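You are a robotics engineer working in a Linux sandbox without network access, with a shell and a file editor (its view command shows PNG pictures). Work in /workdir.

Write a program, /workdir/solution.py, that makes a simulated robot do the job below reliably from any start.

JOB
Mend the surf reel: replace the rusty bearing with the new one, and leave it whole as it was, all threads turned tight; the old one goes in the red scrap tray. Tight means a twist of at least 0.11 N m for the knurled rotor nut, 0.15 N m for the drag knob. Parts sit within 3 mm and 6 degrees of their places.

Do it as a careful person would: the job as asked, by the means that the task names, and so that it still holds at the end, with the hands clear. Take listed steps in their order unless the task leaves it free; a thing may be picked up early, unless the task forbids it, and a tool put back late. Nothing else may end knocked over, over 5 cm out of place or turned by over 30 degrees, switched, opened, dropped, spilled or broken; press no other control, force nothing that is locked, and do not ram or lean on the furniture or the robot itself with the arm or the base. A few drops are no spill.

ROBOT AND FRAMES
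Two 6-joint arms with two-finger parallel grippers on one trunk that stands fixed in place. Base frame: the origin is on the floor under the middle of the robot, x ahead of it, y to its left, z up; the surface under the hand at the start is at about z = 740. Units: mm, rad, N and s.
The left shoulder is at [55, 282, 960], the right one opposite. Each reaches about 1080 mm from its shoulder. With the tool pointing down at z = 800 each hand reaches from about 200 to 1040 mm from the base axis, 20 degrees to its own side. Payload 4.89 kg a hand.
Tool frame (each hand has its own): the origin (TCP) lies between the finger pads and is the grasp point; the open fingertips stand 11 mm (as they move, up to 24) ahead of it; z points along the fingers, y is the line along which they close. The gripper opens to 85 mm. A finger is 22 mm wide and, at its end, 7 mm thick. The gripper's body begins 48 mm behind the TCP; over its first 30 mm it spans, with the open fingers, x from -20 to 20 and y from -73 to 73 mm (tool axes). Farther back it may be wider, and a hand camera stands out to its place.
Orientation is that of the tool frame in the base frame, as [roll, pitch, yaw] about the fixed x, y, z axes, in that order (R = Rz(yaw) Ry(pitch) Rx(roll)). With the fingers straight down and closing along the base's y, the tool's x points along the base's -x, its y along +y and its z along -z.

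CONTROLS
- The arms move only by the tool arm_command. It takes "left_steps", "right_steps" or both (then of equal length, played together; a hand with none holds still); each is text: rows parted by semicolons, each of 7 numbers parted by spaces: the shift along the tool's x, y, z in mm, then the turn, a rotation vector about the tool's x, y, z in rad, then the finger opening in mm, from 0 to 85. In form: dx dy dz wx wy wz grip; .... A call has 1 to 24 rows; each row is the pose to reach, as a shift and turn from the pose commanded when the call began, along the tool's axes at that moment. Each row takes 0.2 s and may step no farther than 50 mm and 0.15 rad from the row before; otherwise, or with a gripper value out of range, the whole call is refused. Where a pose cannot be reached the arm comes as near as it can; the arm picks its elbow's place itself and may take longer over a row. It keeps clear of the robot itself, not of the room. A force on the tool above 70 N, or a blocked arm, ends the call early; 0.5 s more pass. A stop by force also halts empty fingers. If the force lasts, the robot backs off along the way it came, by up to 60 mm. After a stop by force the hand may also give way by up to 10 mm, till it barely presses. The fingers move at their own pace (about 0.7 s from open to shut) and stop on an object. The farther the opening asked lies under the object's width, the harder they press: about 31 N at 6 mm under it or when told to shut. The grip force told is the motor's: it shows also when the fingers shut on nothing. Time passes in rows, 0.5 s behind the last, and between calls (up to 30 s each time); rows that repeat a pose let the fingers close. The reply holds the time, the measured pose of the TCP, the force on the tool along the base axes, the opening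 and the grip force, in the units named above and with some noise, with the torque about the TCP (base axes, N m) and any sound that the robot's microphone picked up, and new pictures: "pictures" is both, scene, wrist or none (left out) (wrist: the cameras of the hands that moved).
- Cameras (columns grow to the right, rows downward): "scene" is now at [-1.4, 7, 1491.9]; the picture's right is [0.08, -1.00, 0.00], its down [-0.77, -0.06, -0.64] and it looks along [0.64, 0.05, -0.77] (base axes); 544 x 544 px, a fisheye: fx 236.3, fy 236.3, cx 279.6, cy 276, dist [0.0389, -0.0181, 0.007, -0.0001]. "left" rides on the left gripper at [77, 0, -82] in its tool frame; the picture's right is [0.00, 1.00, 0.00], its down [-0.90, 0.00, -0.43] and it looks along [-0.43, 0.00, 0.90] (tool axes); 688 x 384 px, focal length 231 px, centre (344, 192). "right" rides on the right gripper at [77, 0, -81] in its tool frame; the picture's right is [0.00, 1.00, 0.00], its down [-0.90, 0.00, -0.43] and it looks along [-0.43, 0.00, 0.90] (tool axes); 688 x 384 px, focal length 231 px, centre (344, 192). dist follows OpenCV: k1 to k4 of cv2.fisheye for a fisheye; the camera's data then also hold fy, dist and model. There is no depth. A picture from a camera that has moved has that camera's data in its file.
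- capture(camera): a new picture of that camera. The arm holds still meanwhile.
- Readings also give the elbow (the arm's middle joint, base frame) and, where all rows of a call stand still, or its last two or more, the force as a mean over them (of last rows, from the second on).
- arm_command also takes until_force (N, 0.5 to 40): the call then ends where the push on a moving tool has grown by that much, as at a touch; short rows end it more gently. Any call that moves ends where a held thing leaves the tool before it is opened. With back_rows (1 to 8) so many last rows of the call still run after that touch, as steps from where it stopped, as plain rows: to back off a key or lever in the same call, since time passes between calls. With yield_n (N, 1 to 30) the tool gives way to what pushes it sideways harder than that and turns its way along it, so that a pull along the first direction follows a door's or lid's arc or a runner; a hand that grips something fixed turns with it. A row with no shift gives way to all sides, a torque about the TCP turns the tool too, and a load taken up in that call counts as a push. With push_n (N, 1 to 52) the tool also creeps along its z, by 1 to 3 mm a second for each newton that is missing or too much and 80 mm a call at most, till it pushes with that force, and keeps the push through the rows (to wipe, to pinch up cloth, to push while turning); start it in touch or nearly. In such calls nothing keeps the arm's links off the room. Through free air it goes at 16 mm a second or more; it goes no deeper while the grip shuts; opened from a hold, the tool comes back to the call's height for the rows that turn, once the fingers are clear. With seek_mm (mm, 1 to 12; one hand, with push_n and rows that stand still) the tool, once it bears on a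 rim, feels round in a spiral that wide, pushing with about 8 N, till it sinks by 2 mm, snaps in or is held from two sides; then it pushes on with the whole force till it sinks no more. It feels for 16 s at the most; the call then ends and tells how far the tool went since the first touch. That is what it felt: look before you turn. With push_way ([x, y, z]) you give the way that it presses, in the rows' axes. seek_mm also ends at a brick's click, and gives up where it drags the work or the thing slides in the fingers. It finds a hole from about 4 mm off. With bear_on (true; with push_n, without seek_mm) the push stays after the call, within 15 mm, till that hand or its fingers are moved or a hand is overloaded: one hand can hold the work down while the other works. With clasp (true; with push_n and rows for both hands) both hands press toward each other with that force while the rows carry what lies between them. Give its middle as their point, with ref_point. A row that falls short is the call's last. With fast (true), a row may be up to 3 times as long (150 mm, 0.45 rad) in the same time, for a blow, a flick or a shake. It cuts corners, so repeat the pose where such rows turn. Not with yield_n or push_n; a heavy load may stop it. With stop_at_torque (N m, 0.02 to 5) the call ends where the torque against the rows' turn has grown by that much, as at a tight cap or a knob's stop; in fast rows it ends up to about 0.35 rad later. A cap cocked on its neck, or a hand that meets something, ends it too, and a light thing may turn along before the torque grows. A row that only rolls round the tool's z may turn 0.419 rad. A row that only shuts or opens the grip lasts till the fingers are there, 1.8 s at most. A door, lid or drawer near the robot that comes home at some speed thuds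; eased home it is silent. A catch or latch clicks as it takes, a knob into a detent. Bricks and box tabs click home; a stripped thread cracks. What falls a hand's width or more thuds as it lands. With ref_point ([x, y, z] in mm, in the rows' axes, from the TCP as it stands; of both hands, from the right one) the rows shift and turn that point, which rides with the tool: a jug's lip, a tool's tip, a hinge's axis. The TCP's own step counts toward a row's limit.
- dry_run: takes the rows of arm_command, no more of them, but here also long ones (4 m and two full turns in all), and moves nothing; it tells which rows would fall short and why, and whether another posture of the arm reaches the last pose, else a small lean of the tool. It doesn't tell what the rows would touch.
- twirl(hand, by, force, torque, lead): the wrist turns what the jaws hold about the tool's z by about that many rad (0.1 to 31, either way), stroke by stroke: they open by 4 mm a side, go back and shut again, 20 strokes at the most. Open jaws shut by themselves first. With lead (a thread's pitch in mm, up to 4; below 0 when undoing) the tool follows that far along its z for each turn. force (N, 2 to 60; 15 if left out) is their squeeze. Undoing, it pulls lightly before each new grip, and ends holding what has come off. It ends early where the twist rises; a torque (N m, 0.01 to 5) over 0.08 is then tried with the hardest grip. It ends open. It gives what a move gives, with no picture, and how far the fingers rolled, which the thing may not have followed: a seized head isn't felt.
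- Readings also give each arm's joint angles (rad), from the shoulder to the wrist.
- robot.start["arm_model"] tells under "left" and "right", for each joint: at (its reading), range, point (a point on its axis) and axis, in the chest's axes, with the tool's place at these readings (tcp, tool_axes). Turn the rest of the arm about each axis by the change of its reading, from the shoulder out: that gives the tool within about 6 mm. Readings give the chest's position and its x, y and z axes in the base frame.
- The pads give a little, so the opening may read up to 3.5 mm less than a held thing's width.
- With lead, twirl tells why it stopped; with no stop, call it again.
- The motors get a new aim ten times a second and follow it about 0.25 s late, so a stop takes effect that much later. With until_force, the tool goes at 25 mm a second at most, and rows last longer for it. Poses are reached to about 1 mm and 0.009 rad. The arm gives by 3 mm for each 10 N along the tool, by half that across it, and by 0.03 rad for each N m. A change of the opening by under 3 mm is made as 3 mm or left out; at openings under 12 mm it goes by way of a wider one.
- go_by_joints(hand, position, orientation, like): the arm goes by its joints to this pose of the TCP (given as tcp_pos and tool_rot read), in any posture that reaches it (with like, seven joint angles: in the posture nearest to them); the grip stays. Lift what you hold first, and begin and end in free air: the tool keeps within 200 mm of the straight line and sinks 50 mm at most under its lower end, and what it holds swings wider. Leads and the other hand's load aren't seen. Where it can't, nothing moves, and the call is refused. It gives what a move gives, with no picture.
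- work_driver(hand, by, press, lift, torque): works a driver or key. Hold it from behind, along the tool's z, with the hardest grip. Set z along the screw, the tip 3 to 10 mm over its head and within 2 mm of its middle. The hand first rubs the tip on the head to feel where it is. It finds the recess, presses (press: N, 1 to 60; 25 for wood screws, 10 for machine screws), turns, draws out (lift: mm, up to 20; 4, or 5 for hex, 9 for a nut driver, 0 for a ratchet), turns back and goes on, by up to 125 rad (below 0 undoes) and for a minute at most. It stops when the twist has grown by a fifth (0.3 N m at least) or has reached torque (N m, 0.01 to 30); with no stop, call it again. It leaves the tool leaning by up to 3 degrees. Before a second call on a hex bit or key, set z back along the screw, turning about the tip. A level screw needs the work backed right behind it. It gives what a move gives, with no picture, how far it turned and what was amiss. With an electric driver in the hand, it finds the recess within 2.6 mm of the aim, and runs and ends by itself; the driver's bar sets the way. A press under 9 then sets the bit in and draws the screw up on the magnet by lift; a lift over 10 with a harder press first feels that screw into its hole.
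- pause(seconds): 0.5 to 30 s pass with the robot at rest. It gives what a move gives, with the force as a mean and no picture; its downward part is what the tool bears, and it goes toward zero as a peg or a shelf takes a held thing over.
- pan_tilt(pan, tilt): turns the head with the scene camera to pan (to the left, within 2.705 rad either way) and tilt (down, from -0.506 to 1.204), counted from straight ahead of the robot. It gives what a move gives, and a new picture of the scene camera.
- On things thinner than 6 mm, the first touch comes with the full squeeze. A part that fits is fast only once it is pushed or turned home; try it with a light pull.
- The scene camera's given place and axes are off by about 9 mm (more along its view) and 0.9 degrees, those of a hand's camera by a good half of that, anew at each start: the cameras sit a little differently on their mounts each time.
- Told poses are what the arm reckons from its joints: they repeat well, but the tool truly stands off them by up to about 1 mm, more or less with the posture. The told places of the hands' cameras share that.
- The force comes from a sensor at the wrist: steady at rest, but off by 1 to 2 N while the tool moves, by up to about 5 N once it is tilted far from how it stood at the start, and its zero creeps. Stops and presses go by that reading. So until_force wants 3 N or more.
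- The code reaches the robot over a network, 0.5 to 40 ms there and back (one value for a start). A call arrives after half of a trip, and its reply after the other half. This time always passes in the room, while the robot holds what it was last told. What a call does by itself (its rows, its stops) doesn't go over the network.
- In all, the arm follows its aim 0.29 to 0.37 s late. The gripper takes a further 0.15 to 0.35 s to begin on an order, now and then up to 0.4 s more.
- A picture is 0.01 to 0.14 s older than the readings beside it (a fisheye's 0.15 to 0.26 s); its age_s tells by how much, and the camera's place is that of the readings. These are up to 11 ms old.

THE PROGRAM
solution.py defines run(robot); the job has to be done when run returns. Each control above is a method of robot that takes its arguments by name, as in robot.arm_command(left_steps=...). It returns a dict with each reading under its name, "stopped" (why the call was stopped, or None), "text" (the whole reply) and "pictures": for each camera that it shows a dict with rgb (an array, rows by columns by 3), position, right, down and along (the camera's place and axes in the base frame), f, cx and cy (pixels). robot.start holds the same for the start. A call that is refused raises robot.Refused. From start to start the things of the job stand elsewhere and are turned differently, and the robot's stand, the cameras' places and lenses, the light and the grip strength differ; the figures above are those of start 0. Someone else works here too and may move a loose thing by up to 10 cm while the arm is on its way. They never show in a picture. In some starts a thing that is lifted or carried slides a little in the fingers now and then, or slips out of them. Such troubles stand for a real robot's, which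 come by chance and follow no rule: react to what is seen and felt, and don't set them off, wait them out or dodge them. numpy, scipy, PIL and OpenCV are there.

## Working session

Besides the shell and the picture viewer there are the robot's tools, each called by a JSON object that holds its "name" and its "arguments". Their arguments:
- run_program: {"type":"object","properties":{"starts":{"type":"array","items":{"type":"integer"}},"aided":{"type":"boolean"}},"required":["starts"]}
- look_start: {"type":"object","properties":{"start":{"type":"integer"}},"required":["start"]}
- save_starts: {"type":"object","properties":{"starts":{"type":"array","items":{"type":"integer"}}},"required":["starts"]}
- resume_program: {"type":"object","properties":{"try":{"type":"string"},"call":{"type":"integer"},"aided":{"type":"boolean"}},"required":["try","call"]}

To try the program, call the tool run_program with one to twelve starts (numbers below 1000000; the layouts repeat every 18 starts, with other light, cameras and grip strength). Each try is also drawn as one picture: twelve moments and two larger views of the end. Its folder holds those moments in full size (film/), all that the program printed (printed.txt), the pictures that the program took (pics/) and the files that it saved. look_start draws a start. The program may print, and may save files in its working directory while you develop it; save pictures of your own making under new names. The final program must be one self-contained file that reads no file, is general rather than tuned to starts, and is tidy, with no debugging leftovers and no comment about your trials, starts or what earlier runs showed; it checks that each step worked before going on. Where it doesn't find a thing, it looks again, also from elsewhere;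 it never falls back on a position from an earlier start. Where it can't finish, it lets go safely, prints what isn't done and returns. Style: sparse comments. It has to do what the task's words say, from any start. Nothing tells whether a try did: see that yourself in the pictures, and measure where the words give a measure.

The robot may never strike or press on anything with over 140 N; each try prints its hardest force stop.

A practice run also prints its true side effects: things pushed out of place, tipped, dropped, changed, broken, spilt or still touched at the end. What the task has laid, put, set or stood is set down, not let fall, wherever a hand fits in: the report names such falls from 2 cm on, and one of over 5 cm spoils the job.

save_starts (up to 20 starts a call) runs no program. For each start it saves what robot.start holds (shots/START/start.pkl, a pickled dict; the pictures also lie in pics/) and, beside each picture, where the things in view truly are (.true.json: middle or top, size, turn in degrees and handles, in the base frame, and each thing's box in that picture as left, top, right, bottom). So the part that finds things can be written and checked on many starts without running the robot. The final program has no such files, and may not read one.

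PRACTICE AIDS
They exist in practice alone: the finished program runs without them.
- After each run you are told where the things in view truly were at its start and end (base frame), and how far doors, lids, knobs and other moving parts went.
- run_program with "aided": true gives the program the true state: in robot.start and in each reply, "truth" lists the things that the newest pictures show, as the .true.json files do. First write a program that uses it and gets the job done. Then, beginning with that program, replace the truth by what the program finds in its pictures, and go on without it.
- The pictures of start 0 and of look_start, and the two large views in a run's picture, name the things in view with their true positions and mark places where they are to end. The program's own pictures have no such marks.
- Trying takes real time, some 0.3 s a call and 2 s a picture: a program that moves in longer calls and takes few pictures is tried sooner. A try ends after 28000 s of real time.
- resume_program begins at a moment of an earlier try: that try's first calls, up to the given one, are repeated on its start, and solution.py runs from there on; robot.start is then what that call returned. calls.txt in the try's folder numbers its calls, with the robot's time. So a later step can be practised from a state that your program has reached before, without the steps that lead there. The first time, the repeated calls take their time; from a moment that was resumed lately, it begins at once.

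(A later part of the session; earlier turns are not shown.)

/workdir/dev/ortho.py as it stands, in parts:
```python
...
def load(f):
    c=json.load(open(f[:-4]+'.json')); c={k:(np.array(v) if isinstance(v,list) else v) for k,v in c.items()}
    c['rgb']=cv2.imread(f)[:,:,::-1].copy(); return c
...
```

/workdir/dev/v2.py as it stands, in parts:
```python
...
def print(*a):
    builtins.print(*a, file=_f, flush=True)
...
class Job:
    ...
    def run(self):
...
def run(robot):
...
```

```bash
cd /workdir; cat dev/v2.py
```

```text
import json
from dataclasses import dataclass
import numpy as np
import cv2
from scipy.spatial.transform import Rotation as Rot

DOWN = np.diag([-1.0, 1.0, -1.0])
TABLE = 740.0
TRUTH = {}
LOG = []
rng = np.random.default_rng(1)
import builtins
_f = open('log.txt', 'w')
def print(*a):
    builtins.print(*a, file=_f, flush=True)
np.set_printoptions(suppress=True, precision=2)
def short(s):
    s = s or ''
    for k, v in (('changed by as much', 'TOUCH'), ('torque grew', 'TORQ'), ('sank and bears', 'SANK'), ('left the tool', 'LOST')):
        if k in s: return v
    return s[25:130]


def facing(yaw=0.0, lean=0.0):
    return Rot.from_euler('yz', [-lean, yaw]).as_matrix() @ DOWN


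def tip(width):
    return np.sqrt(57.5 ** 2 - (width / 2 - 5.7) ** 2) - 33


class Dropped(Exception):
    pass


class Failed(Exception):
    pass


class Arm:
    def __init__(self, robot, hand):
        self.robot, self.hand = robot, hand
        self.read(robot.start)
        self.p, self.R = self.pos.copy(), self.rot.copy()
        self.grip = min(85.0, self.width)

    def read(self, r):
        h = self.hand
        self.r = r
        TRUTH.update({t['name']: t for t in r.get('truth', [])})
        self.pos = np.array(r[h + '_tcp_pos'], float)
        self.rot = Rot.from_euler('xyz', r[h + '_tool_rot']).as_matrix()
        self.force = np.array(r.get(h + '_mean force', r[h + '_ft_force']), float)
        self.twist = -r[h + '_torque'][2] * -1
        self.width = r[h + '_gripper_width']
        self.wrist = r[h + '_joint angles'][6]

    def text(self, poses):
        return '; '.join('%.3f %.3f %.3f %.5f %.5f %.5f %.2f' % (
            *self.R.T @ (p - self.p), *Rot.from_matrix(self.R.T @ R).as_rotvec(), g) for p, R, g in poses)

    def send(self, text, p, R, grip, **kw):
        start = self.p
        r = self.robot.arm_command(**{self.hand + '_steps': text}, **kw)
        self.read(r)
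        self.p, self.R, self.grip = np.array(p, float), R, grip
        stop = r['stopped'] or ''
        if 'left the tool' in stop:
            self.p, self.R = self.pos.copy(), self.rot.copy()
            raise Dropped
        if 'now the measured' in stop:
            self.p, self.R = self.pos.copy(), self.rot.copy()
        elif 'push_n' in kw:
            self.p[2] = self.pos[2] - 0.3 * self.force[2]
        elif stop:
            way = (self.p - start) / max(np.linalg.norm(self.p - start), 1e-6)
            self.p = start + way * (way @ (self.pos - start))
        return stop

    def go(self, p=None, R=None, grip=None, step=40.0, hold=0, **kw):
        p = self.p.copy() if p is None else np.array(p, float)
        R = self.R if R is None else R
        grip = self.grip if grip is None else grip
        w = Rot.from_matrix(self.R.T @ R).as_rotvec()
        n = int(max(1, np.ceil(np.linalg.norm(p - self.p) / step), np.ceil(np.linalg.norm(w) / 0.14)))
        poses = [(self.p + (p - self.p) * i / n, self.R @ Rot.from_rotvec(w * i / n).as_matrix(), grip) for i in range(1, n + 1)]
        poses += [poses[-1]] * hold
        for i in range(0, len(poses), 20):
            stop = self.send(self.text(poses[i:i + 20]), *poses[i:i + 20][-1], **kw)
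            if stop:
                return stop
        return ''

    def fly(self, p=None, R=None, grip=None, step=40.0):
        stop = self.go(p, R, grip, step, hold=1)
        if not stop and 1.5 < np.linalg.norm(self.pos - self.p) < 12:
            print('   resync', self.pos - self.p)
            goal, self.p = self.p, self.pos.copy()
            stop = self.go(goal, hold=1)
        if stop or np.linalg.norm(self.pos - self.p) > 4:
            self.show('FLY')
            raise Failed('blocked ' + stop)
        self.p += 0.5 * (self.pos - self.p)
        self.R = self.R @ Rot.from_rotvec(0.3 * Rot.from_matrix(self.R.T @ self.rot).as_rotvec()).as_matrix()

    def to_z(self, z, **kw):
        return self.go([*self.p[:2], z], **kw)

    def rows(self, rows, **kw):
        last = rows[-1]
        text = '; '.join('0 0 %.3f 0 0 %.4f %.1f' % tuple(r) for r in rows)
        return self.send(text, self.p + self.R[:, 2] * last[0], self.R @ Rot.from_rotvec([0, 0, last[1]]).as_matrix(), last[2], **kw)

    def snap(self, tag=''):
        r = self.robot.capture(camera=self.hand)
        TRUTH.update({t['name']: t for t in r.get('truth', [])})
        LOG.append((tag, self.pos.tolist(), self.rot.tolist(), self.width, dict(TRUTH)))
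        json.dump(LOG, open('log.json', 'w'))
        return r['pictures'][self.hand]

    def show(self, tag='', name=None):
        r = self.r
        t = TRUTH.get(name)
        print(tag, 't', r['t'], self.pos, 'F', self.force, 'Tz', self.twist, 'w', self.width, 'gf', r[self.hand + '_grasp_force'], 'j', self.wrist, short(r['stopped']), r.get('heard', ''),
              (t['centre'], t['yaw'], t.get('tilt'), t['foot_top_z']) if t else '')


def roll(angle, z, grip, step=0.41):
    n = max(1, int(np.ceil(abs(angle) / step)))
    return [[z, angle * i / n, grip] for i in range(1, n + 1)]


@dataclass
class Part:
    name: str
    radius: float
    height: float
    seat: float
    hold: float
    width: float
    spread: float
    rim: float       # height of the foot where it first can meet the shaft's top
    torque: float = 0.0
    spot: tuple = (0, 0)


KNOB = Part('drag knob', 16, 25, 901, 26, 32, 44, 910, 0.22, (90, -200))
SPOOL = Part('reel spool', 28.5, 44, 857, 56.5, 56, 68, 885, 0, (0, -215))
SPACER = Part('spool spacer', 9.5, 6, 876, 25.5, 19, 31, 910, 0, (-72, -230))
RATCHET = Part('click ratchet', 12.5, 6, 870, 25.3, 25, 37, 910, 0, (-72, -160))
NUT = Part('knurled rotor nut', 12.5, 15, 854, 32, 25, 33, 910, 0.18, (-142, -170))
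ROTOR = Part('rotor', 26, 74, 829, 56, 78, 85, 898, 0, (-132, -70))
NEW = Part('new bearing', 14, 9, 832, 26, 28, 40, 910)
STACK = [KNOB, SPOOL, SPACER, RATCHET, NUT, ROTOR]


def true_xy(part):
    t = TRUTH[part.name]
    c = np.array(t['centre'][:2], float)
    if part is ROTOR:
        a = np.radians(t['yaw'] + 90)
        c -= 8 * np.array([np.cos(a), np.sin(a)])
    return c


class Job:
    def __init__(self, robot):
        self.robot = robot
        self.arm = Arm(robot, 'right')

    def over(self, xy, z, R=DOWN, grip=None, high=985):
        a = self.arm
        if np.linalg.norm(a.p[:2] - xy) > 8:
            if a.p[2] < high - 2:
                a.fly([*a.p[:2], high], step=25)
            a.fly([*xy, high], R, grip)
        a.fly([*xy, z], R, grip, step=30)

    def survey(self):
        a = self.arm
        Arm(self.robot, 'left').go([400, 450, 1200], DOWN)
        a.fly([600, -100, 1130], DOWN); a.snap('over')
        c = true_xy(KNOB) + rng.normal(0, 0.4, 2)
        a.fly([*c, 1130] + np.array([0, -170, 0])); a.snap('over')
        a.fly([*c, 1130] + np.array([0, 200, 0])); a.snap('over')
        for d, yaw in (([40, 60, 975], 0), ([40, -60, 975], 0), ([0, 0, 955], -1.57), ([0, 0, 955], 0), ([0, 0, 955], 1.57)):
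            a.fly(np.r_[c, 0] + d, facing(yaw)); a.snap('cal')
        self.axis = c
        a.fly([*c, 962], DOWN, 0)
        a.go(hold=2)
        a.to_z(940, until_force=3, step=2); a.show('top')
        self.dz = a.pos[2] - tip(0) - 926
        print('dz', self.dz)
        a.to_z(955, grip=KNOB.spread, hold=3)
        for yaw in (1.57, 0):
            a.go([*c, KNOB.seat + KNOB.hold + self.dz], facing(yaw), hold=1); p0 = a.pos.copy()
            a.go(grip=20); a.go(hold=3); print('centre', yaw, p0[:2] - true_xy(KNOB), a.pos[:2] - true_xy(KNOB), a.force, a.width)
            k = 0 if yaw else 1
            self.axis = self.axis.copy(); self.axis[k] = a.pos[k]
            a.go(grip=KNOB.spread)

    def unscrew(self, part):
        a = self.arm
        shut = part.width - 10
        for k in range(14):
            a.rows(roll(2.85 - a.wrist, 0, part.spread) + [[0, 2.85 - a.wrist, part.spread]] * 2)
            before = a.force[2]
            stop = a.rows([[0, 0, shut], [-1.2, 0, shut]] + roll(-5.7, -1.2, shut) + [[-3, -5.7, shut]] * 3)
            print('   pull', round(a.force[2] - before, 1), a.width)
            if a.force[2] - before > -2.5:
                z = a.p[2]
                if not a.to_z(z + 8, until_force=6, step=1.5):
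                    a.show('free after %d' % (k + 1), part.name)
                    return
                a.show('not free', part.name); a.to_z(z)
            a.rows([[2.1, 0, shut], [2.1, 0, part.spread]])
        raise Failed('unscrew')

    def take_off(self, part):
        a = self.arm
        z = part.seat + part.hold + self.dz
        self.over(self.axis, max(z + 25, 945), grip=part.spread); a.snap('on ' + part.name)
        if a.to_z(z, until_force=8, step=5, hold=1):
            a.show('HIT'); raise Failed('hit')
        if part.torque:
            self.unscrew(part)
        else:
            a.go(grip=max(0, part.width - 12), hold=1)
        a.show('gripped', part.name)
        a.to_z(max(a.p[2] + 10, 918 + part.hold), step=10)
        if part.torque:
            a.rows(roll(self.wrist0 - a.wrist, 0, a.grip))
        a.fly(R=DOWN); a.snap('held ' + part.name)
        xy = self.axis + part.spot
        a.fly([*xy, a.p[2]]); a.fly([*xy, TABLE + part.hold + 12], step=30)
        a.to_z(TABLE + part.hold - 8, until_force=3, step=2); a.show('down', part.name)
        a.go(grip=part.spread, hold=1); a.to_z(880, grip=None, step=25)

    def look(self, part, xy):
        a = self.arm
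        a.fly([*a.p[:2], 950], grip=70); a.fly([xy[0] + 60, xy[1], 950]); a.snap('far ' + part.name)
        a.fly([*xy, 950])
        a.fly([*xy, TABLE + part.height + 75]); a.snap('near ' + part.name)

    def scrap(self):
        a = self.arm
        R = facing(0, np.radians(22))
        def pose(yaw, up):
            R = facing(yaw, np.radians(22))
            c = np.r_[self.axis, 0] - 5 * R[:, 0]
            c[2] = 837.3 + self.dz + up
            return c - 23.8 * R[:, 2], R
        p, R = pose(0, 0)
        a.fly([*a.p[:2], 985]); a.fly([*self.axis, 985], grip=40); a.snap('bare')
        a.fly([*p[:2], 985], R); a.fly(p + [0, 0, 30])
        if a.go(p, until_force=8, step=5, hold=1):
            a.show('HIT'); raise Failed('hit')
        a.go(grip=16, hold=1); a.show('old', 'rusty bearing')
        up = 0
        for k in range(9):
            poses = []
            for i in (1, 2, 3, 4, 3, 2, 1, 0, -1, -2, -3, -4, -3, -2, -1, 0):
                up += 0.33
                poses.append((*pose(0.135 * i, up), a.grip))
            a.send(a.text(poses), *poses[-1]); a.show('pull %.1f' % up, 'rusty bearing')
        a.to_z(p[2] + 90, step=10); a.show('pulled', 'rusty bearing'); a.snap('held old')
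        t = np.array(TRUTH['red scrap tray']['top'], float)
        q = np.r_[t[:2], 749.3] - 23.8 * R[:, 2] + [4.6, 0, 0]
        a.fly([*q[:2], a.p[2]]); a.snap('tray'); a.fly(q + [0, 0, 35])
        a.to_z(q[2] - 8, until_force=3, step=3); a.show('in tray', 'rusty bearing')
        a.go(grip=40, hold=1); a.to_z(900, step=25); a.snap('tray after'); a.fly([*a.p[:2], 985], DOWN)

    def pick(self, part):
        a = self.arm
        for k in range(3):
            xy = true_xy(part)
            R = DOWN
            d = xy - self.axis
            if part is NEW and abs(d[0]) < 60 and abs(d[1]) < 120:
                R = facing(-np.sign(d[1]) * 1.57)
            self.over(xy, TABLE + part.height + 75, R, 70 if part is not ROTOR else 85); a.snap('near ' + part.name)
            if np.linalg.norm(true_xy(part) - xy) > 3:
                print('MOVED', part.name, xy, true_xy(part)); continue
            xy = xy + rng.normal(0, 0.8, 2)
            a.fly([*xy, TABLE + max(part.height + 30, part.hold + 10)], grip=part.spread)
            if a.to_z(TABLE + part.hold, until_force=8, step=5, hold=1):
                a.show('HIT', part.name)
            else:
                a.go(grip=max(0, part.width - 12), hold=1); a.show('picked', part.name)
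                if abs(a.width - part.width) < 3:
                    a.snap('grip ' + part.name)
                    return
            a.go(grip=part.spread); a.to_z(900)
        raise Failed('pick')

    def gauge(self):
        a = self.arm
        c = a.p.copy()
        for k in (0, 1):
            e = np.eye(3)[k]; ends = []
            for sgn in (1, -1):
                a.go(c + sgn * 4 * e, until_force=3, step=1.0); ends.append(a.pos[k])
            c[k] = np.mean(ends); a.go(c); print('     gauge', k, np.array(ends) - self.axis[k])
        return c

    def twist_in(self, push=14):
        a = self.arm
        a.rows(roll(1.2, 0, a.grip, 0.3) + [[0, 1.2 - 0.3 * i, a.grip] for i in range(1, 9)] + [[0, -1.2 + 0.3 * i, a.grip] for i in range(1, 5)], push_n=push)

    def trials(self):
        a = self.arm; part = NEW
        spot = self.axis + [-110, 90] if np.linalg.norm(np.array(TRUTH['red scrap tray']['top'][:2]) - self.axis - [-110, 90]) > 110 else self.axis + [-140, 20]
        self.pick(part)
        for k in range(3):
            self.over(spot, 780, high=945 if k else 900); a.to_z(755, until_force=3, step=3); a.go(grip=40); a.to_z(766.0, hold=1); a.go(grip=16)
            off = rng.normal(0, 1, 2) * [0.7, 0.35]
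            self.over(self.axis + off, 945, high=945); a.fly([*a.p[:2], 902], step=10)
            mode = 0
            a.to_z(882, until_force=4, step=2)
            if a.pos[2] > 891:
                a.rows([[0, 0, a.grip]] * 2, push_n=10, seek_mm=3); a.show('  seek', part.name)
            z0 = a.pos[2]; xy0 = a.pos[:2] - self.axis
            if mode == 1:
                a.rows([[0, 0, a.grip]] * 2, push_n=25, seek_mm=1.5)
            else:
                self.twist_in()
            t = TRUTH[part.name]
            print('TRIAL', mode, 'off', off, 'at', xy0, 'z0 %.1f sank %.1f' % (z0, z0 - a.pos[2]), 'end', a.pos[:2] - self.axis, 'foot', t['foot_top_z'], 'tilt', t['tilt'], 'F', a.force, short(a.r['stopped']))
            if t['foot_top_z'][0] < 861:
                a.go(grip=40); a.go([*self.axis, max(865, t['foot_top_z'][0] + 25)], DOWN, hold=1); a.go(grip=16)
            while a.pos[2] < 900:
                rows = [[-0.8 * (i + 1), 0.4 * j, a.grip] for i, j in enumerate((1, 2, 3, 2, 1, 0, -1, -2, -3, -2, -1, 0))]
                a.rows(rows)
            a.fly([*a.p[:2], 945], step=15)
        self.over(spot, 780, high=945); a.to_z(755, until_force=3, step=3); a.go(grip=40); a.to_z(900)

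    def put_on(self, part):
        a = self.arm
        self.pick(part)
        top = 916 + part.hold
        self.over(self.axis, top, high=top + 4); a.snap('held ' + part.name); a.show('above', part.name)
        if part is KNOB:
            a.go(R=facing(self.knob_yaw)); a.show('turned', part.name)
        a.fly([*self.axis, min(top, part.rim + part.hold + 5)], step=8)
        goal = part.seat + part.hold + self.dz + (6.2 if part.torque else 10 if part is NEW else 0)
        for k in range(5):
            stop = a.to_z(goal - 3, until_force=4, step=4); a.show('  lower', part.name)
            if a.pos[2] < goal + 1.5:
                break
            if part is NEW and a.pos[2] < 864 + part.hold:
                if k: a.to_z(891); self.gauge(); a.to_z(882, until_force=4, step=2)
                self.twist_in(); a.show('  twisted', part.name)
                if a.pos[2] < 859 + part.hold: break
                continue
            a.rows([[0, 0, a.grip]] * 2, push_n=10, seek_mm=3); a.show('  seek', part.name)
            if a.pos[2] < goal + 1.5:
                break
        else:
            raise Failed('insert')
        if part.torque:
            self.screw(part)
        a.go(grip=part.spread, hold=1); a.show('released', part.name)
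        if part is NEW:
            a.go([*self.axis, a.p[2] + 14]); a.go(grip=15, hold=1)
            a.to_z(860, until_force=3, step=3); a.show('on top', part.name)
            a.rows([[0, 0, 15]] * 14, push_n=45); a.show('pressed', part.name)
            a.to_z(a.p[2] + 5); a.show('up')
            a.to_z(860, until_force=3, step=2); a.show('on top', part.name)
            a.to_z(a.p[2] + 5, grip=30)
        a.to_z(955, step=20); a.snap('on ' + part.name)

    def screw(self, part):
        a = self.arm
        shut = part.width - 10
        z = part.seat + part.hold + self.dz
        total = 0
        for k in range(12):
            a.go(grip=part.spread)
            a.go([*self.axis, max(z, z + 5.7 - total / 6.28)])
            a.rows(roll(-2.85 - a.wrist, 0, part.spread))
            w0 = a.wrist
            if total < 26:
                stop = a.rows([[0, 0, shut]] + roll(5.7, 1.3, shut), stop_at_torque=0.08)
            else:
                a.go(grip=shut)
                stop = a.rows(roll(5.7, 1.3, shut, 0.24), stop_at_torque=0.08)
            total += a.wrist - w0
            a.show('  stroke %d %.2f' % (k, total), part.name)
            if stop:
                a.go(grip=part.spread)
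                a.rows(roll(self.wrist0 - 0.5 - a.wrist, 0, part.spread)); a.go(hold=1); a.show('  zero', part.name)
                bias = a.twist
                a.go(grip=shut, hold=1)
                log = []
                for i in range(14):
                    a.rows([[0, 0.08, shut]] * 2); total += 0.08
                    log.append('%.2f/%d' % (a.twist - bias, TRUTH[part.name]['yaw']))
                    if a.twist - bias >= part.torque: break
                print('  snug', ' '.join(log), 'total %.2f' % total)
                if a.twist - bias >= part.torque: break
        else:
            raise Failed('screw')
        a.go(grip=part.spread); a.go(R=DOWN)

    def run(self):
        global rng
        seed = int(self.arm.pos.sum() * 10); rng = np.random.default_rng(seed); self.knob_yaw = rng.uniform(-1, 1)
        self.survey()
        self.axis0 = true_xy(KNOB)
        self.wrist0 = self.arm.wrist
        def attempt(f, part, again):
            for k in range(3):
                try:
                    return f()
                except Dropped:
                    a = self.arm; a.show('DROP', part.name); self.robot.pause(seconds=1)
                    a.go(grip=85); a.fly([*a.p[:2], 1030]); a.fly(R=DOWN); a.snap('drop ' + part.name); a.show('LIES', part.name)
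                    if TRUTH[part.name]['tilt'] > 10: raise Failed('tilted')
                    if not again and TRUTH[part.name]['foot_top_z'][0] < 750: return
        for part in STACK:
            attempt(lambda: self.take_off(part), part, False)
        attempt(self.scrap, Part('rusty bearing', 0, 0, 0, 0, 0, 0, 0), False)
        attempt(self.trials, NEW, False)
        for part in [NEW] + STACK[::-1]:
            attempt(lambda: self.put_on(part), part, True)
        self.arm.fly([*self.axis, 1050]); self.arm.snap('end')


def run(robot):
    job = Job(robot)
    try:
        job.run()
        builtins.print('done')
    except (Dropped, Failed) as e:
        job.arm.show('END %r' % e); builtins.print('END', repr(e))
        robot.pause(seconds=1)
        job.arm.go(grip=85); job.arm.to_z(1050); job.arm.snap('fail')
    print({n: (t.get('centre'), t['yaw'], t.get('tilt')) for n, t in TRUTH.items() if 'peg' not in n})
```

```bash
cd /workdir; cat dev/ortho.py dev/mont.py dev/crop.py
```

```text
import sys, json, numpy as np, cv2
def load(f):
    c=json.load(open(f[:-4]+'.json')); c={k:(np.array(v) if isinstance(v,list) else v) for k,v in c.items()}
    c['rgb']=cv2.imread(f)[:,:,::-1].copy(); return c
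def proj(c,P):
    d=P-c['position']; z=d@c['along']
    return c['cx']+c['f']*(d@c['right'])/z, c['cy']+c['f']*(d@c['down'])/z
def ortho(f,o,ex,ey,xr,yr,s=6,gamma=0.6,grid=10):
    c=load(f)
    xs=np.arange(xr[0],xr[1],1/s); ys=np.arange(yr[1],yr[0],-1/s)
    X,Y=np.meshgrid(xs,ys)
    P=np.array(o)+X[...,None]*np.array(ex)+Y[...,None]*np.array(ey)
    u,v=proj(c,P)
    im=cv2.remap(c['rgb'],u.astype('f4')-0.5,v.astype('f4')-0.5,cv2.INTER_CUBIC)
    im=(255*(im/255.)**gamma).astype('u1')
    ov=im.copy()
    for x in range(int(np.ceil(xr[0]/grid))*grid,xr[1],grid):
        i=int((x-xr[0])*s); cv2.line(ov,(i,0),(i,im.shape[0]),(255,0,255),1); cv2.putText(im,str(x),(i+1,12),0,0.4,(255,255,255))
    for y in range(int(np.ceil(yr[0]/grid))*grid,yr[1],grid):
        i=int((yr[1]-y)*s); cv2.line(ov,(0,i),(im.shape[1],i),(255,0,255),1); cv2.putText(im,str(y),(1,i-2),0,0.4,(255,255,255))
    return cv2.addWeighted(im,0.75,ov,0.25,0)
def save(f,ims):
    h=max(i.shape[0] for i in ims)
    cv2.imwrite(f,np.hstack([np.pad(i,((0,h-i.shape[0]),(0,4),(0,0))) for i in ims])[:,:,::-1])
import sys
from PIL import Image, ImageDraw
# usage: mont.py out cols scale rot files...
out, cols, scale, rot = sys.argv[1], int(sys.argv[2]), float(sys.argv[3]), int(sys.argv[4])
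ims=[]
for f in sys.argv[5:]:
    im=Image.open(f).convert('RGB').rotate(rot,expand=True)
    im=im.resize((int(im.width*scale),int(im.height*scale)),Image.LANCZOS)
    ImageDraw.Draw(im).text((4,4),'/'.join(f.split('/')[-3:]),fill=(255,255,0))
    ims.append(im)
w=max(i.width for i in ims);h=max(i.height for i in ims)
W=Image.new('RGB',(w*cols,h*((len(ims)+cols-1)//cols)))
for k,i in enumerate(ims): W.paste(i,((k%cols)*w,(k//cols)*h))
W.save(out)
import sys
from PIL import Image, ImageDraw
# usage: crop.py out cols scale  file:x0,y0,x1,y1 ... (coordinates in the picture turned by 180 deg)
out, cols, scale = sys.argv[1], int(sys.argv[2]), float(sys.argv[3])
ims=[]
for a in sys.argv[4:]:
    f,b=a.split(':'); b=[int(v) for v in b.split(',')]
    im=Image.open(f).convert('RGB').rotate(180).crop(b)
    im=im.resize((int(im.width*scale),int(im.height*scale)),Image.BICUBIC)
    ImageDraw.Draw(im).text((4,4),'/'.join(f.split('/')[-3:]),fill=(255,255,0))
    ims.append(im)
w=max(i.width for i in ims);h=max(i.height for i in ims)
W=Image.new('RGB',(w*cols,h*((len(ims)+cols-1)//cols)))
for k,i in enumerate(ims): W.paste(i,((k%cols)*w,(k//cols)*h))
W.save(out)
```

```bash
cd /workdir; ls runs/016_start0/pics | head -100 | tr '\n' ' '; python3 -c "
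import json
L=json.load(open('runs/016_start0/log.json'))
for i,l in enumerate(L): print(i,l[0],l[1],l[3])
print(json.dumps(L[2][4],indent=0)[:3000])
"; cat runs/016_start0/pics/$(ls runs/016_start0/pics | grep json | sed -n 5p)
```

```text
000_left.json 000_left.png 000_right.json 000_right.png 000_scene.json 000_scene.png 003_right.json 003_right.png 006_right.json 006_right.png 008_right.json 008_right.png 010_right.json 010_right.png 013_right.json 013_right.png 015_right.json 015_right.png 018_right.json 018_right.png 020_right.json 020_right.png 038_right.json 038_right.png 073_right.json 073_right.png 083_right.json 083_right.png 086_right.json 086_right.png 091_right.json 091_right.png 097_right.json 097_right.png 106_right.json 106_right.png 109_right.json 109_right.png 114_right.json 114_right.png 120_right.json 120_right.png 129_right.json 129_right.png 132_right.json 132_right.png 137_right.json 137_right.png 142_right.json 142_right.png 151_right.json 151_right.png 155_right.json 155_right.png 159_right.json 159_right.png 189_right.json 189_right.png 198_right.json 198_right.png 201_right.json 201_right.png 205_right.json 205_right.png 211_right.json 211_right.png 219_right.json 219_right.png 223_right.json 223_right.png 226_right.json 226_right.png 234_right.json 234_right.png 237_right.json 237_right.png 242_right.json 242_right.png 246_right.json 246_right.png 250_right.json 250_right.png 255_right.json 255_right.png 277_right.json 277_right.png 281_right.json 281_right.png 285_right.json 285_right.png 289_right.json 289_right.png 296_right.json 296_right.png 300_right.json 300_right.png 304_right.json 304_right.png 309_right.json 309_right.png 0 over [599.2, -99.5, 1129.2] 85.2
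1 over [592.1, -270.2, 1130.3] 85.2
2 over [591.6, 100.7, 1129.6] 85.2
3 cal [632.6, -39.3, 975.2] 85.2
4 cal [632.1, -159.8, 974.9] 85.2
5 cal [593.0, -99.7, 955.2] 85.2
6 cal [592.5, -99.6, 955.0] 85.2
7 cal [591.9, -100.0, 955.0] 85.2
8 on drag knob [592.2, -99.8, 951.6] 44.1
9 held drag knob [592.1, -99.7, 944.4] 31.5
10 far drag knob [742.4, -300.0, 949.5] 70.5
11 near drag knob [681.6, -299.8, 839.8] 70.5
12 on reel spool [592.1, -99.5, 945.5] 67.5
13 held reel spool [592.1, -100.0, 974.7] 55.5
14 far reel spool [652.4, -314.5, 949.5] 70.8
15 near reel spool [592.1, -315.1, 859.0] 70.8
16 on spool spacer [592.7, -100.2, 945.2] 30.9
17 held spool spacer [592.5, -99.9, 943.3] 18.9
18 far spool spacer [580.1, -329.6, 949.7] 70.8
19 near spool spacer [520.2, -330.0, 821.5] 70.8
20 on click ratchet [593.1, -100.1, 944.4] 36.9
21 held click ratchet [593.2, -100.0, 942.8] 24.9
22 far click ratchet [579.9, -259.8, 949.5] 70.8
23 near click ratchet [520.1, -259.9, 820.7] 70.8
24 on knurled rotor nut [592.3, -100.1, 944.9] 32.7
25 held knurled rotor nut [592.2, -99.9, 949.7] 24.9
26 far knurled rotor nut [511.3, -269.8, 949.7] 69.9
27 near knurled rotor nut [450.1, -269.8, 830.0] 69.9
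28 on rotor [592.7, -100.3, 945.0] 84.9
29 held rotor [592.4, -100.1, 974.1] 78.0
30 far rotor [521.0, -170.2, 949.6] 70.5
31 near rotor [460.1, -169.5, 889.5] 70.5
32 bare [593.0, -99.7, 984.0] 40.5
33 held old [583.2, -100.0, 948.9] 27.9
34 tray [613.7, 140.8, 948.0] 27.9
35 tray after [613.7, 139.4, 899.8] 39.6
36 near new bearing [533.1, 23.9, 823.6] 70.8
37 grip new bearing [533.3, 23.0, 766.1] 27.6
38 held new bearing [592.3, -99.6, 941.5] 27.6
39 on new bearing [592.8, -99.3, 954.4] 30.3
40 near rotor [460.4, -170.0, 889.2] 85.2
41 grip rotor [460.6, -170.1, 796.6] 78.0
42 held rotor [592.6, -99.7, 972.0] 78.0
43 on rotor [593.4, -99.3, 954.5] 85.2
44 near knurled rotor nut [449.7, -269.9, 830.5] 70.5
45 grip knurled rotor nut [450.4, -269.8, 772.0] 24.9
46 held knurled rotor nut [592.3, -99.4, 947.7] 24.9
47 on knurled rotor nut [592.1, -99.7, 955.0] 33.6
48 near click ratchet [519.1, -260.3, 821.0] 70.5
49 grip click ratchet [519.1, -259.9, 765.6] 24.9
50 held click ratchet [592.5, -100.1, 941.4] 24.9
51 on click ratchet [592.3, -100.0, 954.7] 36.9
52 near spool spacer [519.5, -330.2, 820.7] 70.8
53 grip spool spacer [519.0, -329.4, 765.9] 18.9
54 held spool spacer [592.6, -99.9, 941.5] 18.9
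55 on spool spacer [591.0, -99.9, 954.9] 30.9
56 near reel spool [592.1, -315.6, 859.1] 69.6
57 grip reel spool [591.0, -314.8, 796.9] 55.5
58 held reel spool [592.2, -99.4, 972.7] 55.5
59 on reel spool [590.2, -100.1, 954.6] 68.1
60 near drag knob [682.0, -300.3, 839.4] 70.8
61 grip drag knob [681.6, -299.1, 766.3] 31.5
62 held drag knob [592.1, -99.8, 942.1] 31.5
63 on drag knob [591.2, -100.2, 954.7] 44.4
64 end [592.5, -100.2, 1049.7] 44.4
{
"new bearing": {
"name": "new bearing",
"centre": [
533.0,
24.0,
744.0
],
"size": [
28.0,
28.0,
9.0
],
"yaw": 53.0,
"tilt": 0,
"foot_top_z": [
740.0,
749.0
]
},
"rotor": {
"name": "rotor",
"centre": [
600.0,
-100.0,
866.0
],
"size": [
78.0,
69.0,
74.0
],
"yaw": -90.0,
"tilt": 0,
"foot_top_z": [
829.0,
903.0
]
},
"reel spool": {
"name": "reel spool",
"centre": [
592.0,
-100.0,
879.0
],
"size": [
57.0,
57.0,
44.0
],
"yaw": -90.0,
"tilt": 0,
"foot_top_z": [
857.0,
901.0
]
},
"drag knob": {
"name": "drag knob",
"centre": [
592.0,
-100.0,
913.0
],
"size": [
32.0,
32.0,
25.0
],
"yaw": -90.0,
"tilt": 0,
"foot_top_z": [
901.0,
926.0
]
},
"red scrap tray": {
"name": "red scrap tray",
"top": [
622.0,
140.0,
744.0
],
"size": [
104.0,
84.0
],
"yaw": -90.0
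},
"scrap tray": {
"name": "scrap tray",
"centre": [
622.0,
140.0,
752.0
],
"size": [
110.0,
90.0,
24.0
],
"yaw": -90.0,
"tilt": 0,
"foot_top_z": [
740.0,
764.0
]
},
"leaflet": {
"name": "leaflet",
"centre": [
800.0,
24.0,
883.0
],
"size": [
420.0,
145.0,
287.0
],
"yaw": -87.0,
"tilt": 0,
"foot_top_z": [
740.0,
1027.0
]
}
}
{"position": [515.8, -269.8, 1211.7], "right": [-0.0, 1.0, 0.0014], "down": [0.9021, -0.0005, 0.4316], "along": [0.4316, 0.0013, -0.9021], "f": 231.1, "cx": 344.0, "cy": 192.0, "age_s": 0.041}
```

```bash
cd /workdir; python3 dev/mont.py /tmp/m1.png 3 1 0 shots/{0,1,2,3,4,5}/pics/000_scene.png; ls shots/0/pics
```

```text
000_left.json
000_left.png
000_left.true.json
000_right.json
000_right.png
000_right.true.json
000_scene.json
000_scene.png
000_scene.true.json
```

View /tmp/m1.png

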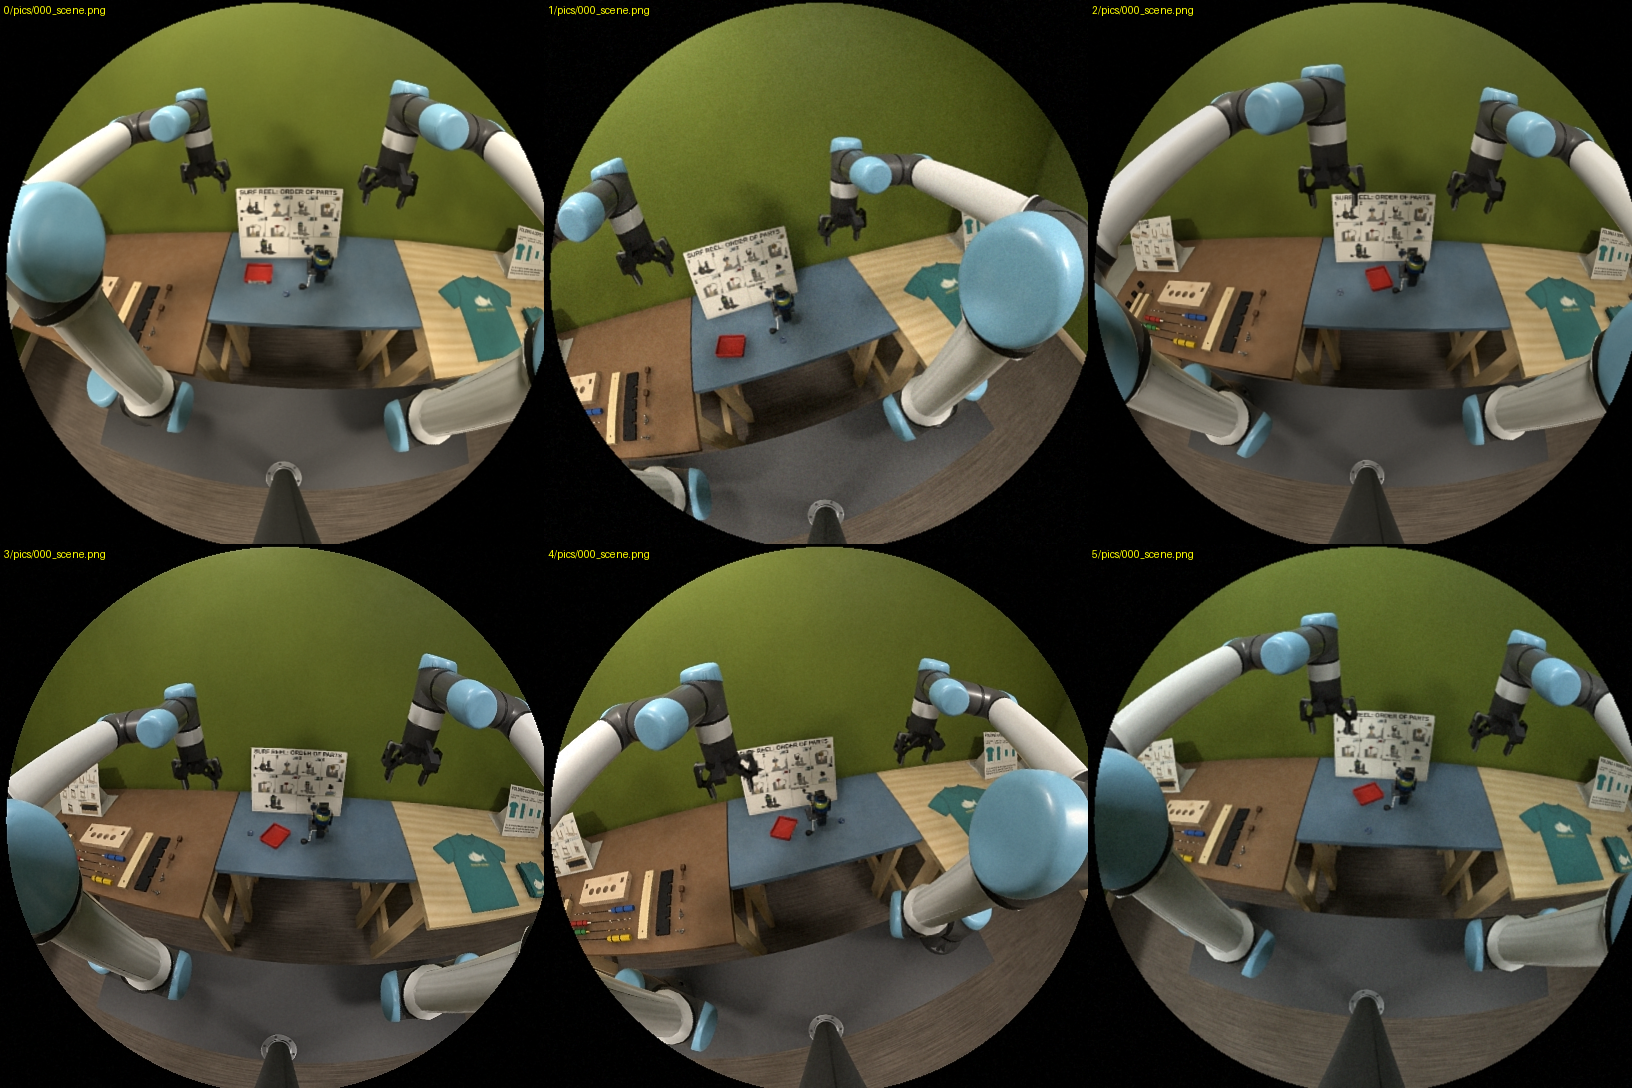

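```bash
cd /workdir; python3 dev/mont.py /tmp/m2.png 3 0.95 180 runs/016_start0/pics/{003,006,008,010,013,015,018,020,309}_right.png
```

```text
(no output)
```

View /tmp/m2.png

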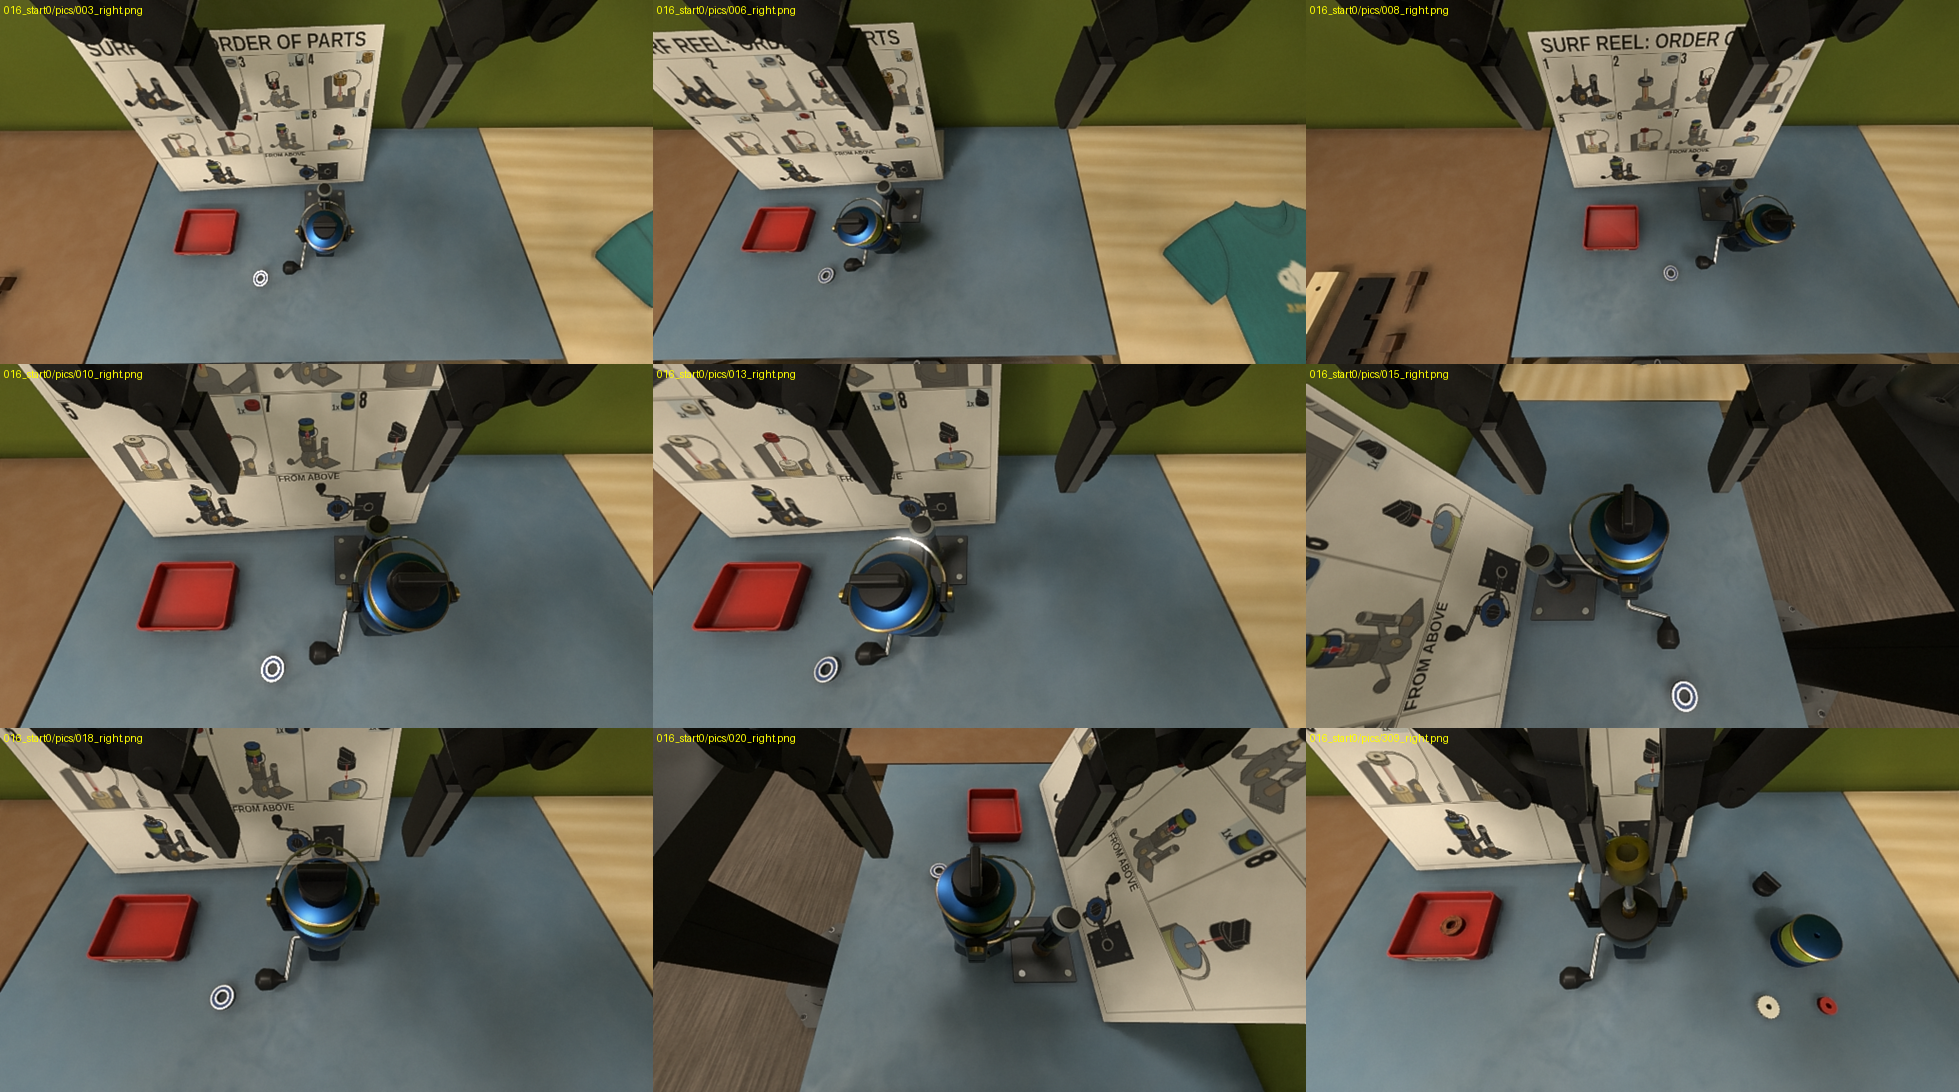

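```bash
cd /workdir; cat > dev/data.py <<'E'
import json, glob, numpy as np, cv2, os
def load(f):
    c=json.load(open(f[:-4]+'.json')); c={k:(np.array(v) if isinstance(v,list) else v) for k,v in c.items()}
    c['rgb']=cv2.imread(f)[:,:,::-1].copy(); c['file']=f; return c
def shots(run):
    if not os.path.exists(run+'/log.json'): return []
    L=json.load(open(run+'/log.json'))
    fs=sorted(glob.glob(run+'/pics/*_right.png'),key=lambda f:int(os.path.basename(f).split('_')[0]))[1:]
    return L,fs
E
python3 -c "
import sys; sys.path.insert(0,'dev')
from data import *
for r in sorted(glob.glob('runs/01[469]_*')+glob.glob('runs/020*')):
    s=shots(r)
    if s: print(r,len(s[0]),len(s[1]), [os.path.basename(f)[:3] for f in s[1]][-3:])
"
```

```text
runs/014_start1 20 20 ['073', '081', '087']
runs/014_start11 20 20 ['073', '077', '080']
runs/014_start14 20 20 ['073', '081', '087']
runs/014_start15 17 17 ['046', '051', '053']
runs/014_start2 20 20 ['073', '081', '087']
runs/014_start3 20 20 ['067', '075', '081']
runs/014_start4 17 17 ['046', '051', '053']
runs/014_start5 20 20 ['073', '081', '087']
runs/014_start6 20 20 ['073', '081', '087']
runs/014_start7 19 19 ['061', '069', '075']
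runs/014_start8 20 20 ['073', '080', '086']
runs/014_start9 17 17 ['046', '050', '053']
runs/016_start0 65 65 ['436', '463', '465']
runs/016_start1 34 34 ['223', '226', '237']
runs/016_start10 34 34 ['223', '226', '235']
runs/016_start12 34 34 ['224', '227', '236']
runs/016_start13 40 40 ['251', '256', '273']
runs/016_start15 40 40 ['252', '256', '273']
runs/016_start17 40 40 ['251', '256', '273']
runs/016_start2 53 53 ['344', '348', '365']
runs/016_start5 40 40 ['252', '257', '274']
runs/016_start6 10 10 ['021', '039', '056']
runs/016_start7 34 34 ['223', '227', '237']
runs/016_start8 40 40 ['250', '255', '272']
runs/019_start1 19 19 ['135', '166', '172']
runs/019_start10 22 22 ['184', '192', '210']
runs/019_start11 27 27 ['219', '224', '251']
runs/019_start12 22 22 ['182', '190', '209']
runs/019_start15 27 27 ['218', '223', '249']
runs/019_start16 27 27 ['217', '222', '248']
runs/019_start3 25 25 ['212', '217', '224']
runs/019_start5 27 27 ['217', '221', '227']
runs/019_start6 27 27 ['217', '221', '248']
runs/019_start7 27 27 ['216', '220', '246']
runs/020_start1 31 31 ['306', '324', '329']
runs/020_start10 55 55 ['464', '515', '517']
runs/020_start11 31 31 ['310', '328', '333']
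runs/020_start12 31 31 ['303', '321', '327']
runs/020_start15 31 31 ['306', '324', '329']
runs/020_start16 55 55 ['463', '517', '519']
runs/020_start20 35 35 ['330', '336', '340']
runs/020_start5 29 29 ['230', '285', '289']
runs/020_start6 30 30 ['302', '306', '323']
runs/020_start7 55 55 ['464', '513', '515']
```

```bash
cd /workdir; python3 - <<'E'
import sys; sys.path.insert(0,'dev')
from data import *
import subprocess
L,fs=shots('runs/016_start0')
sel=[f for l,f in zip(L,fs) if l[0].startswith(('far','near'))][:12]
subprocess.run(['python3','dev/mont.py','/tmp/m1.png','3','0.95','180']+sel)
E
```

```text
(no output)
```

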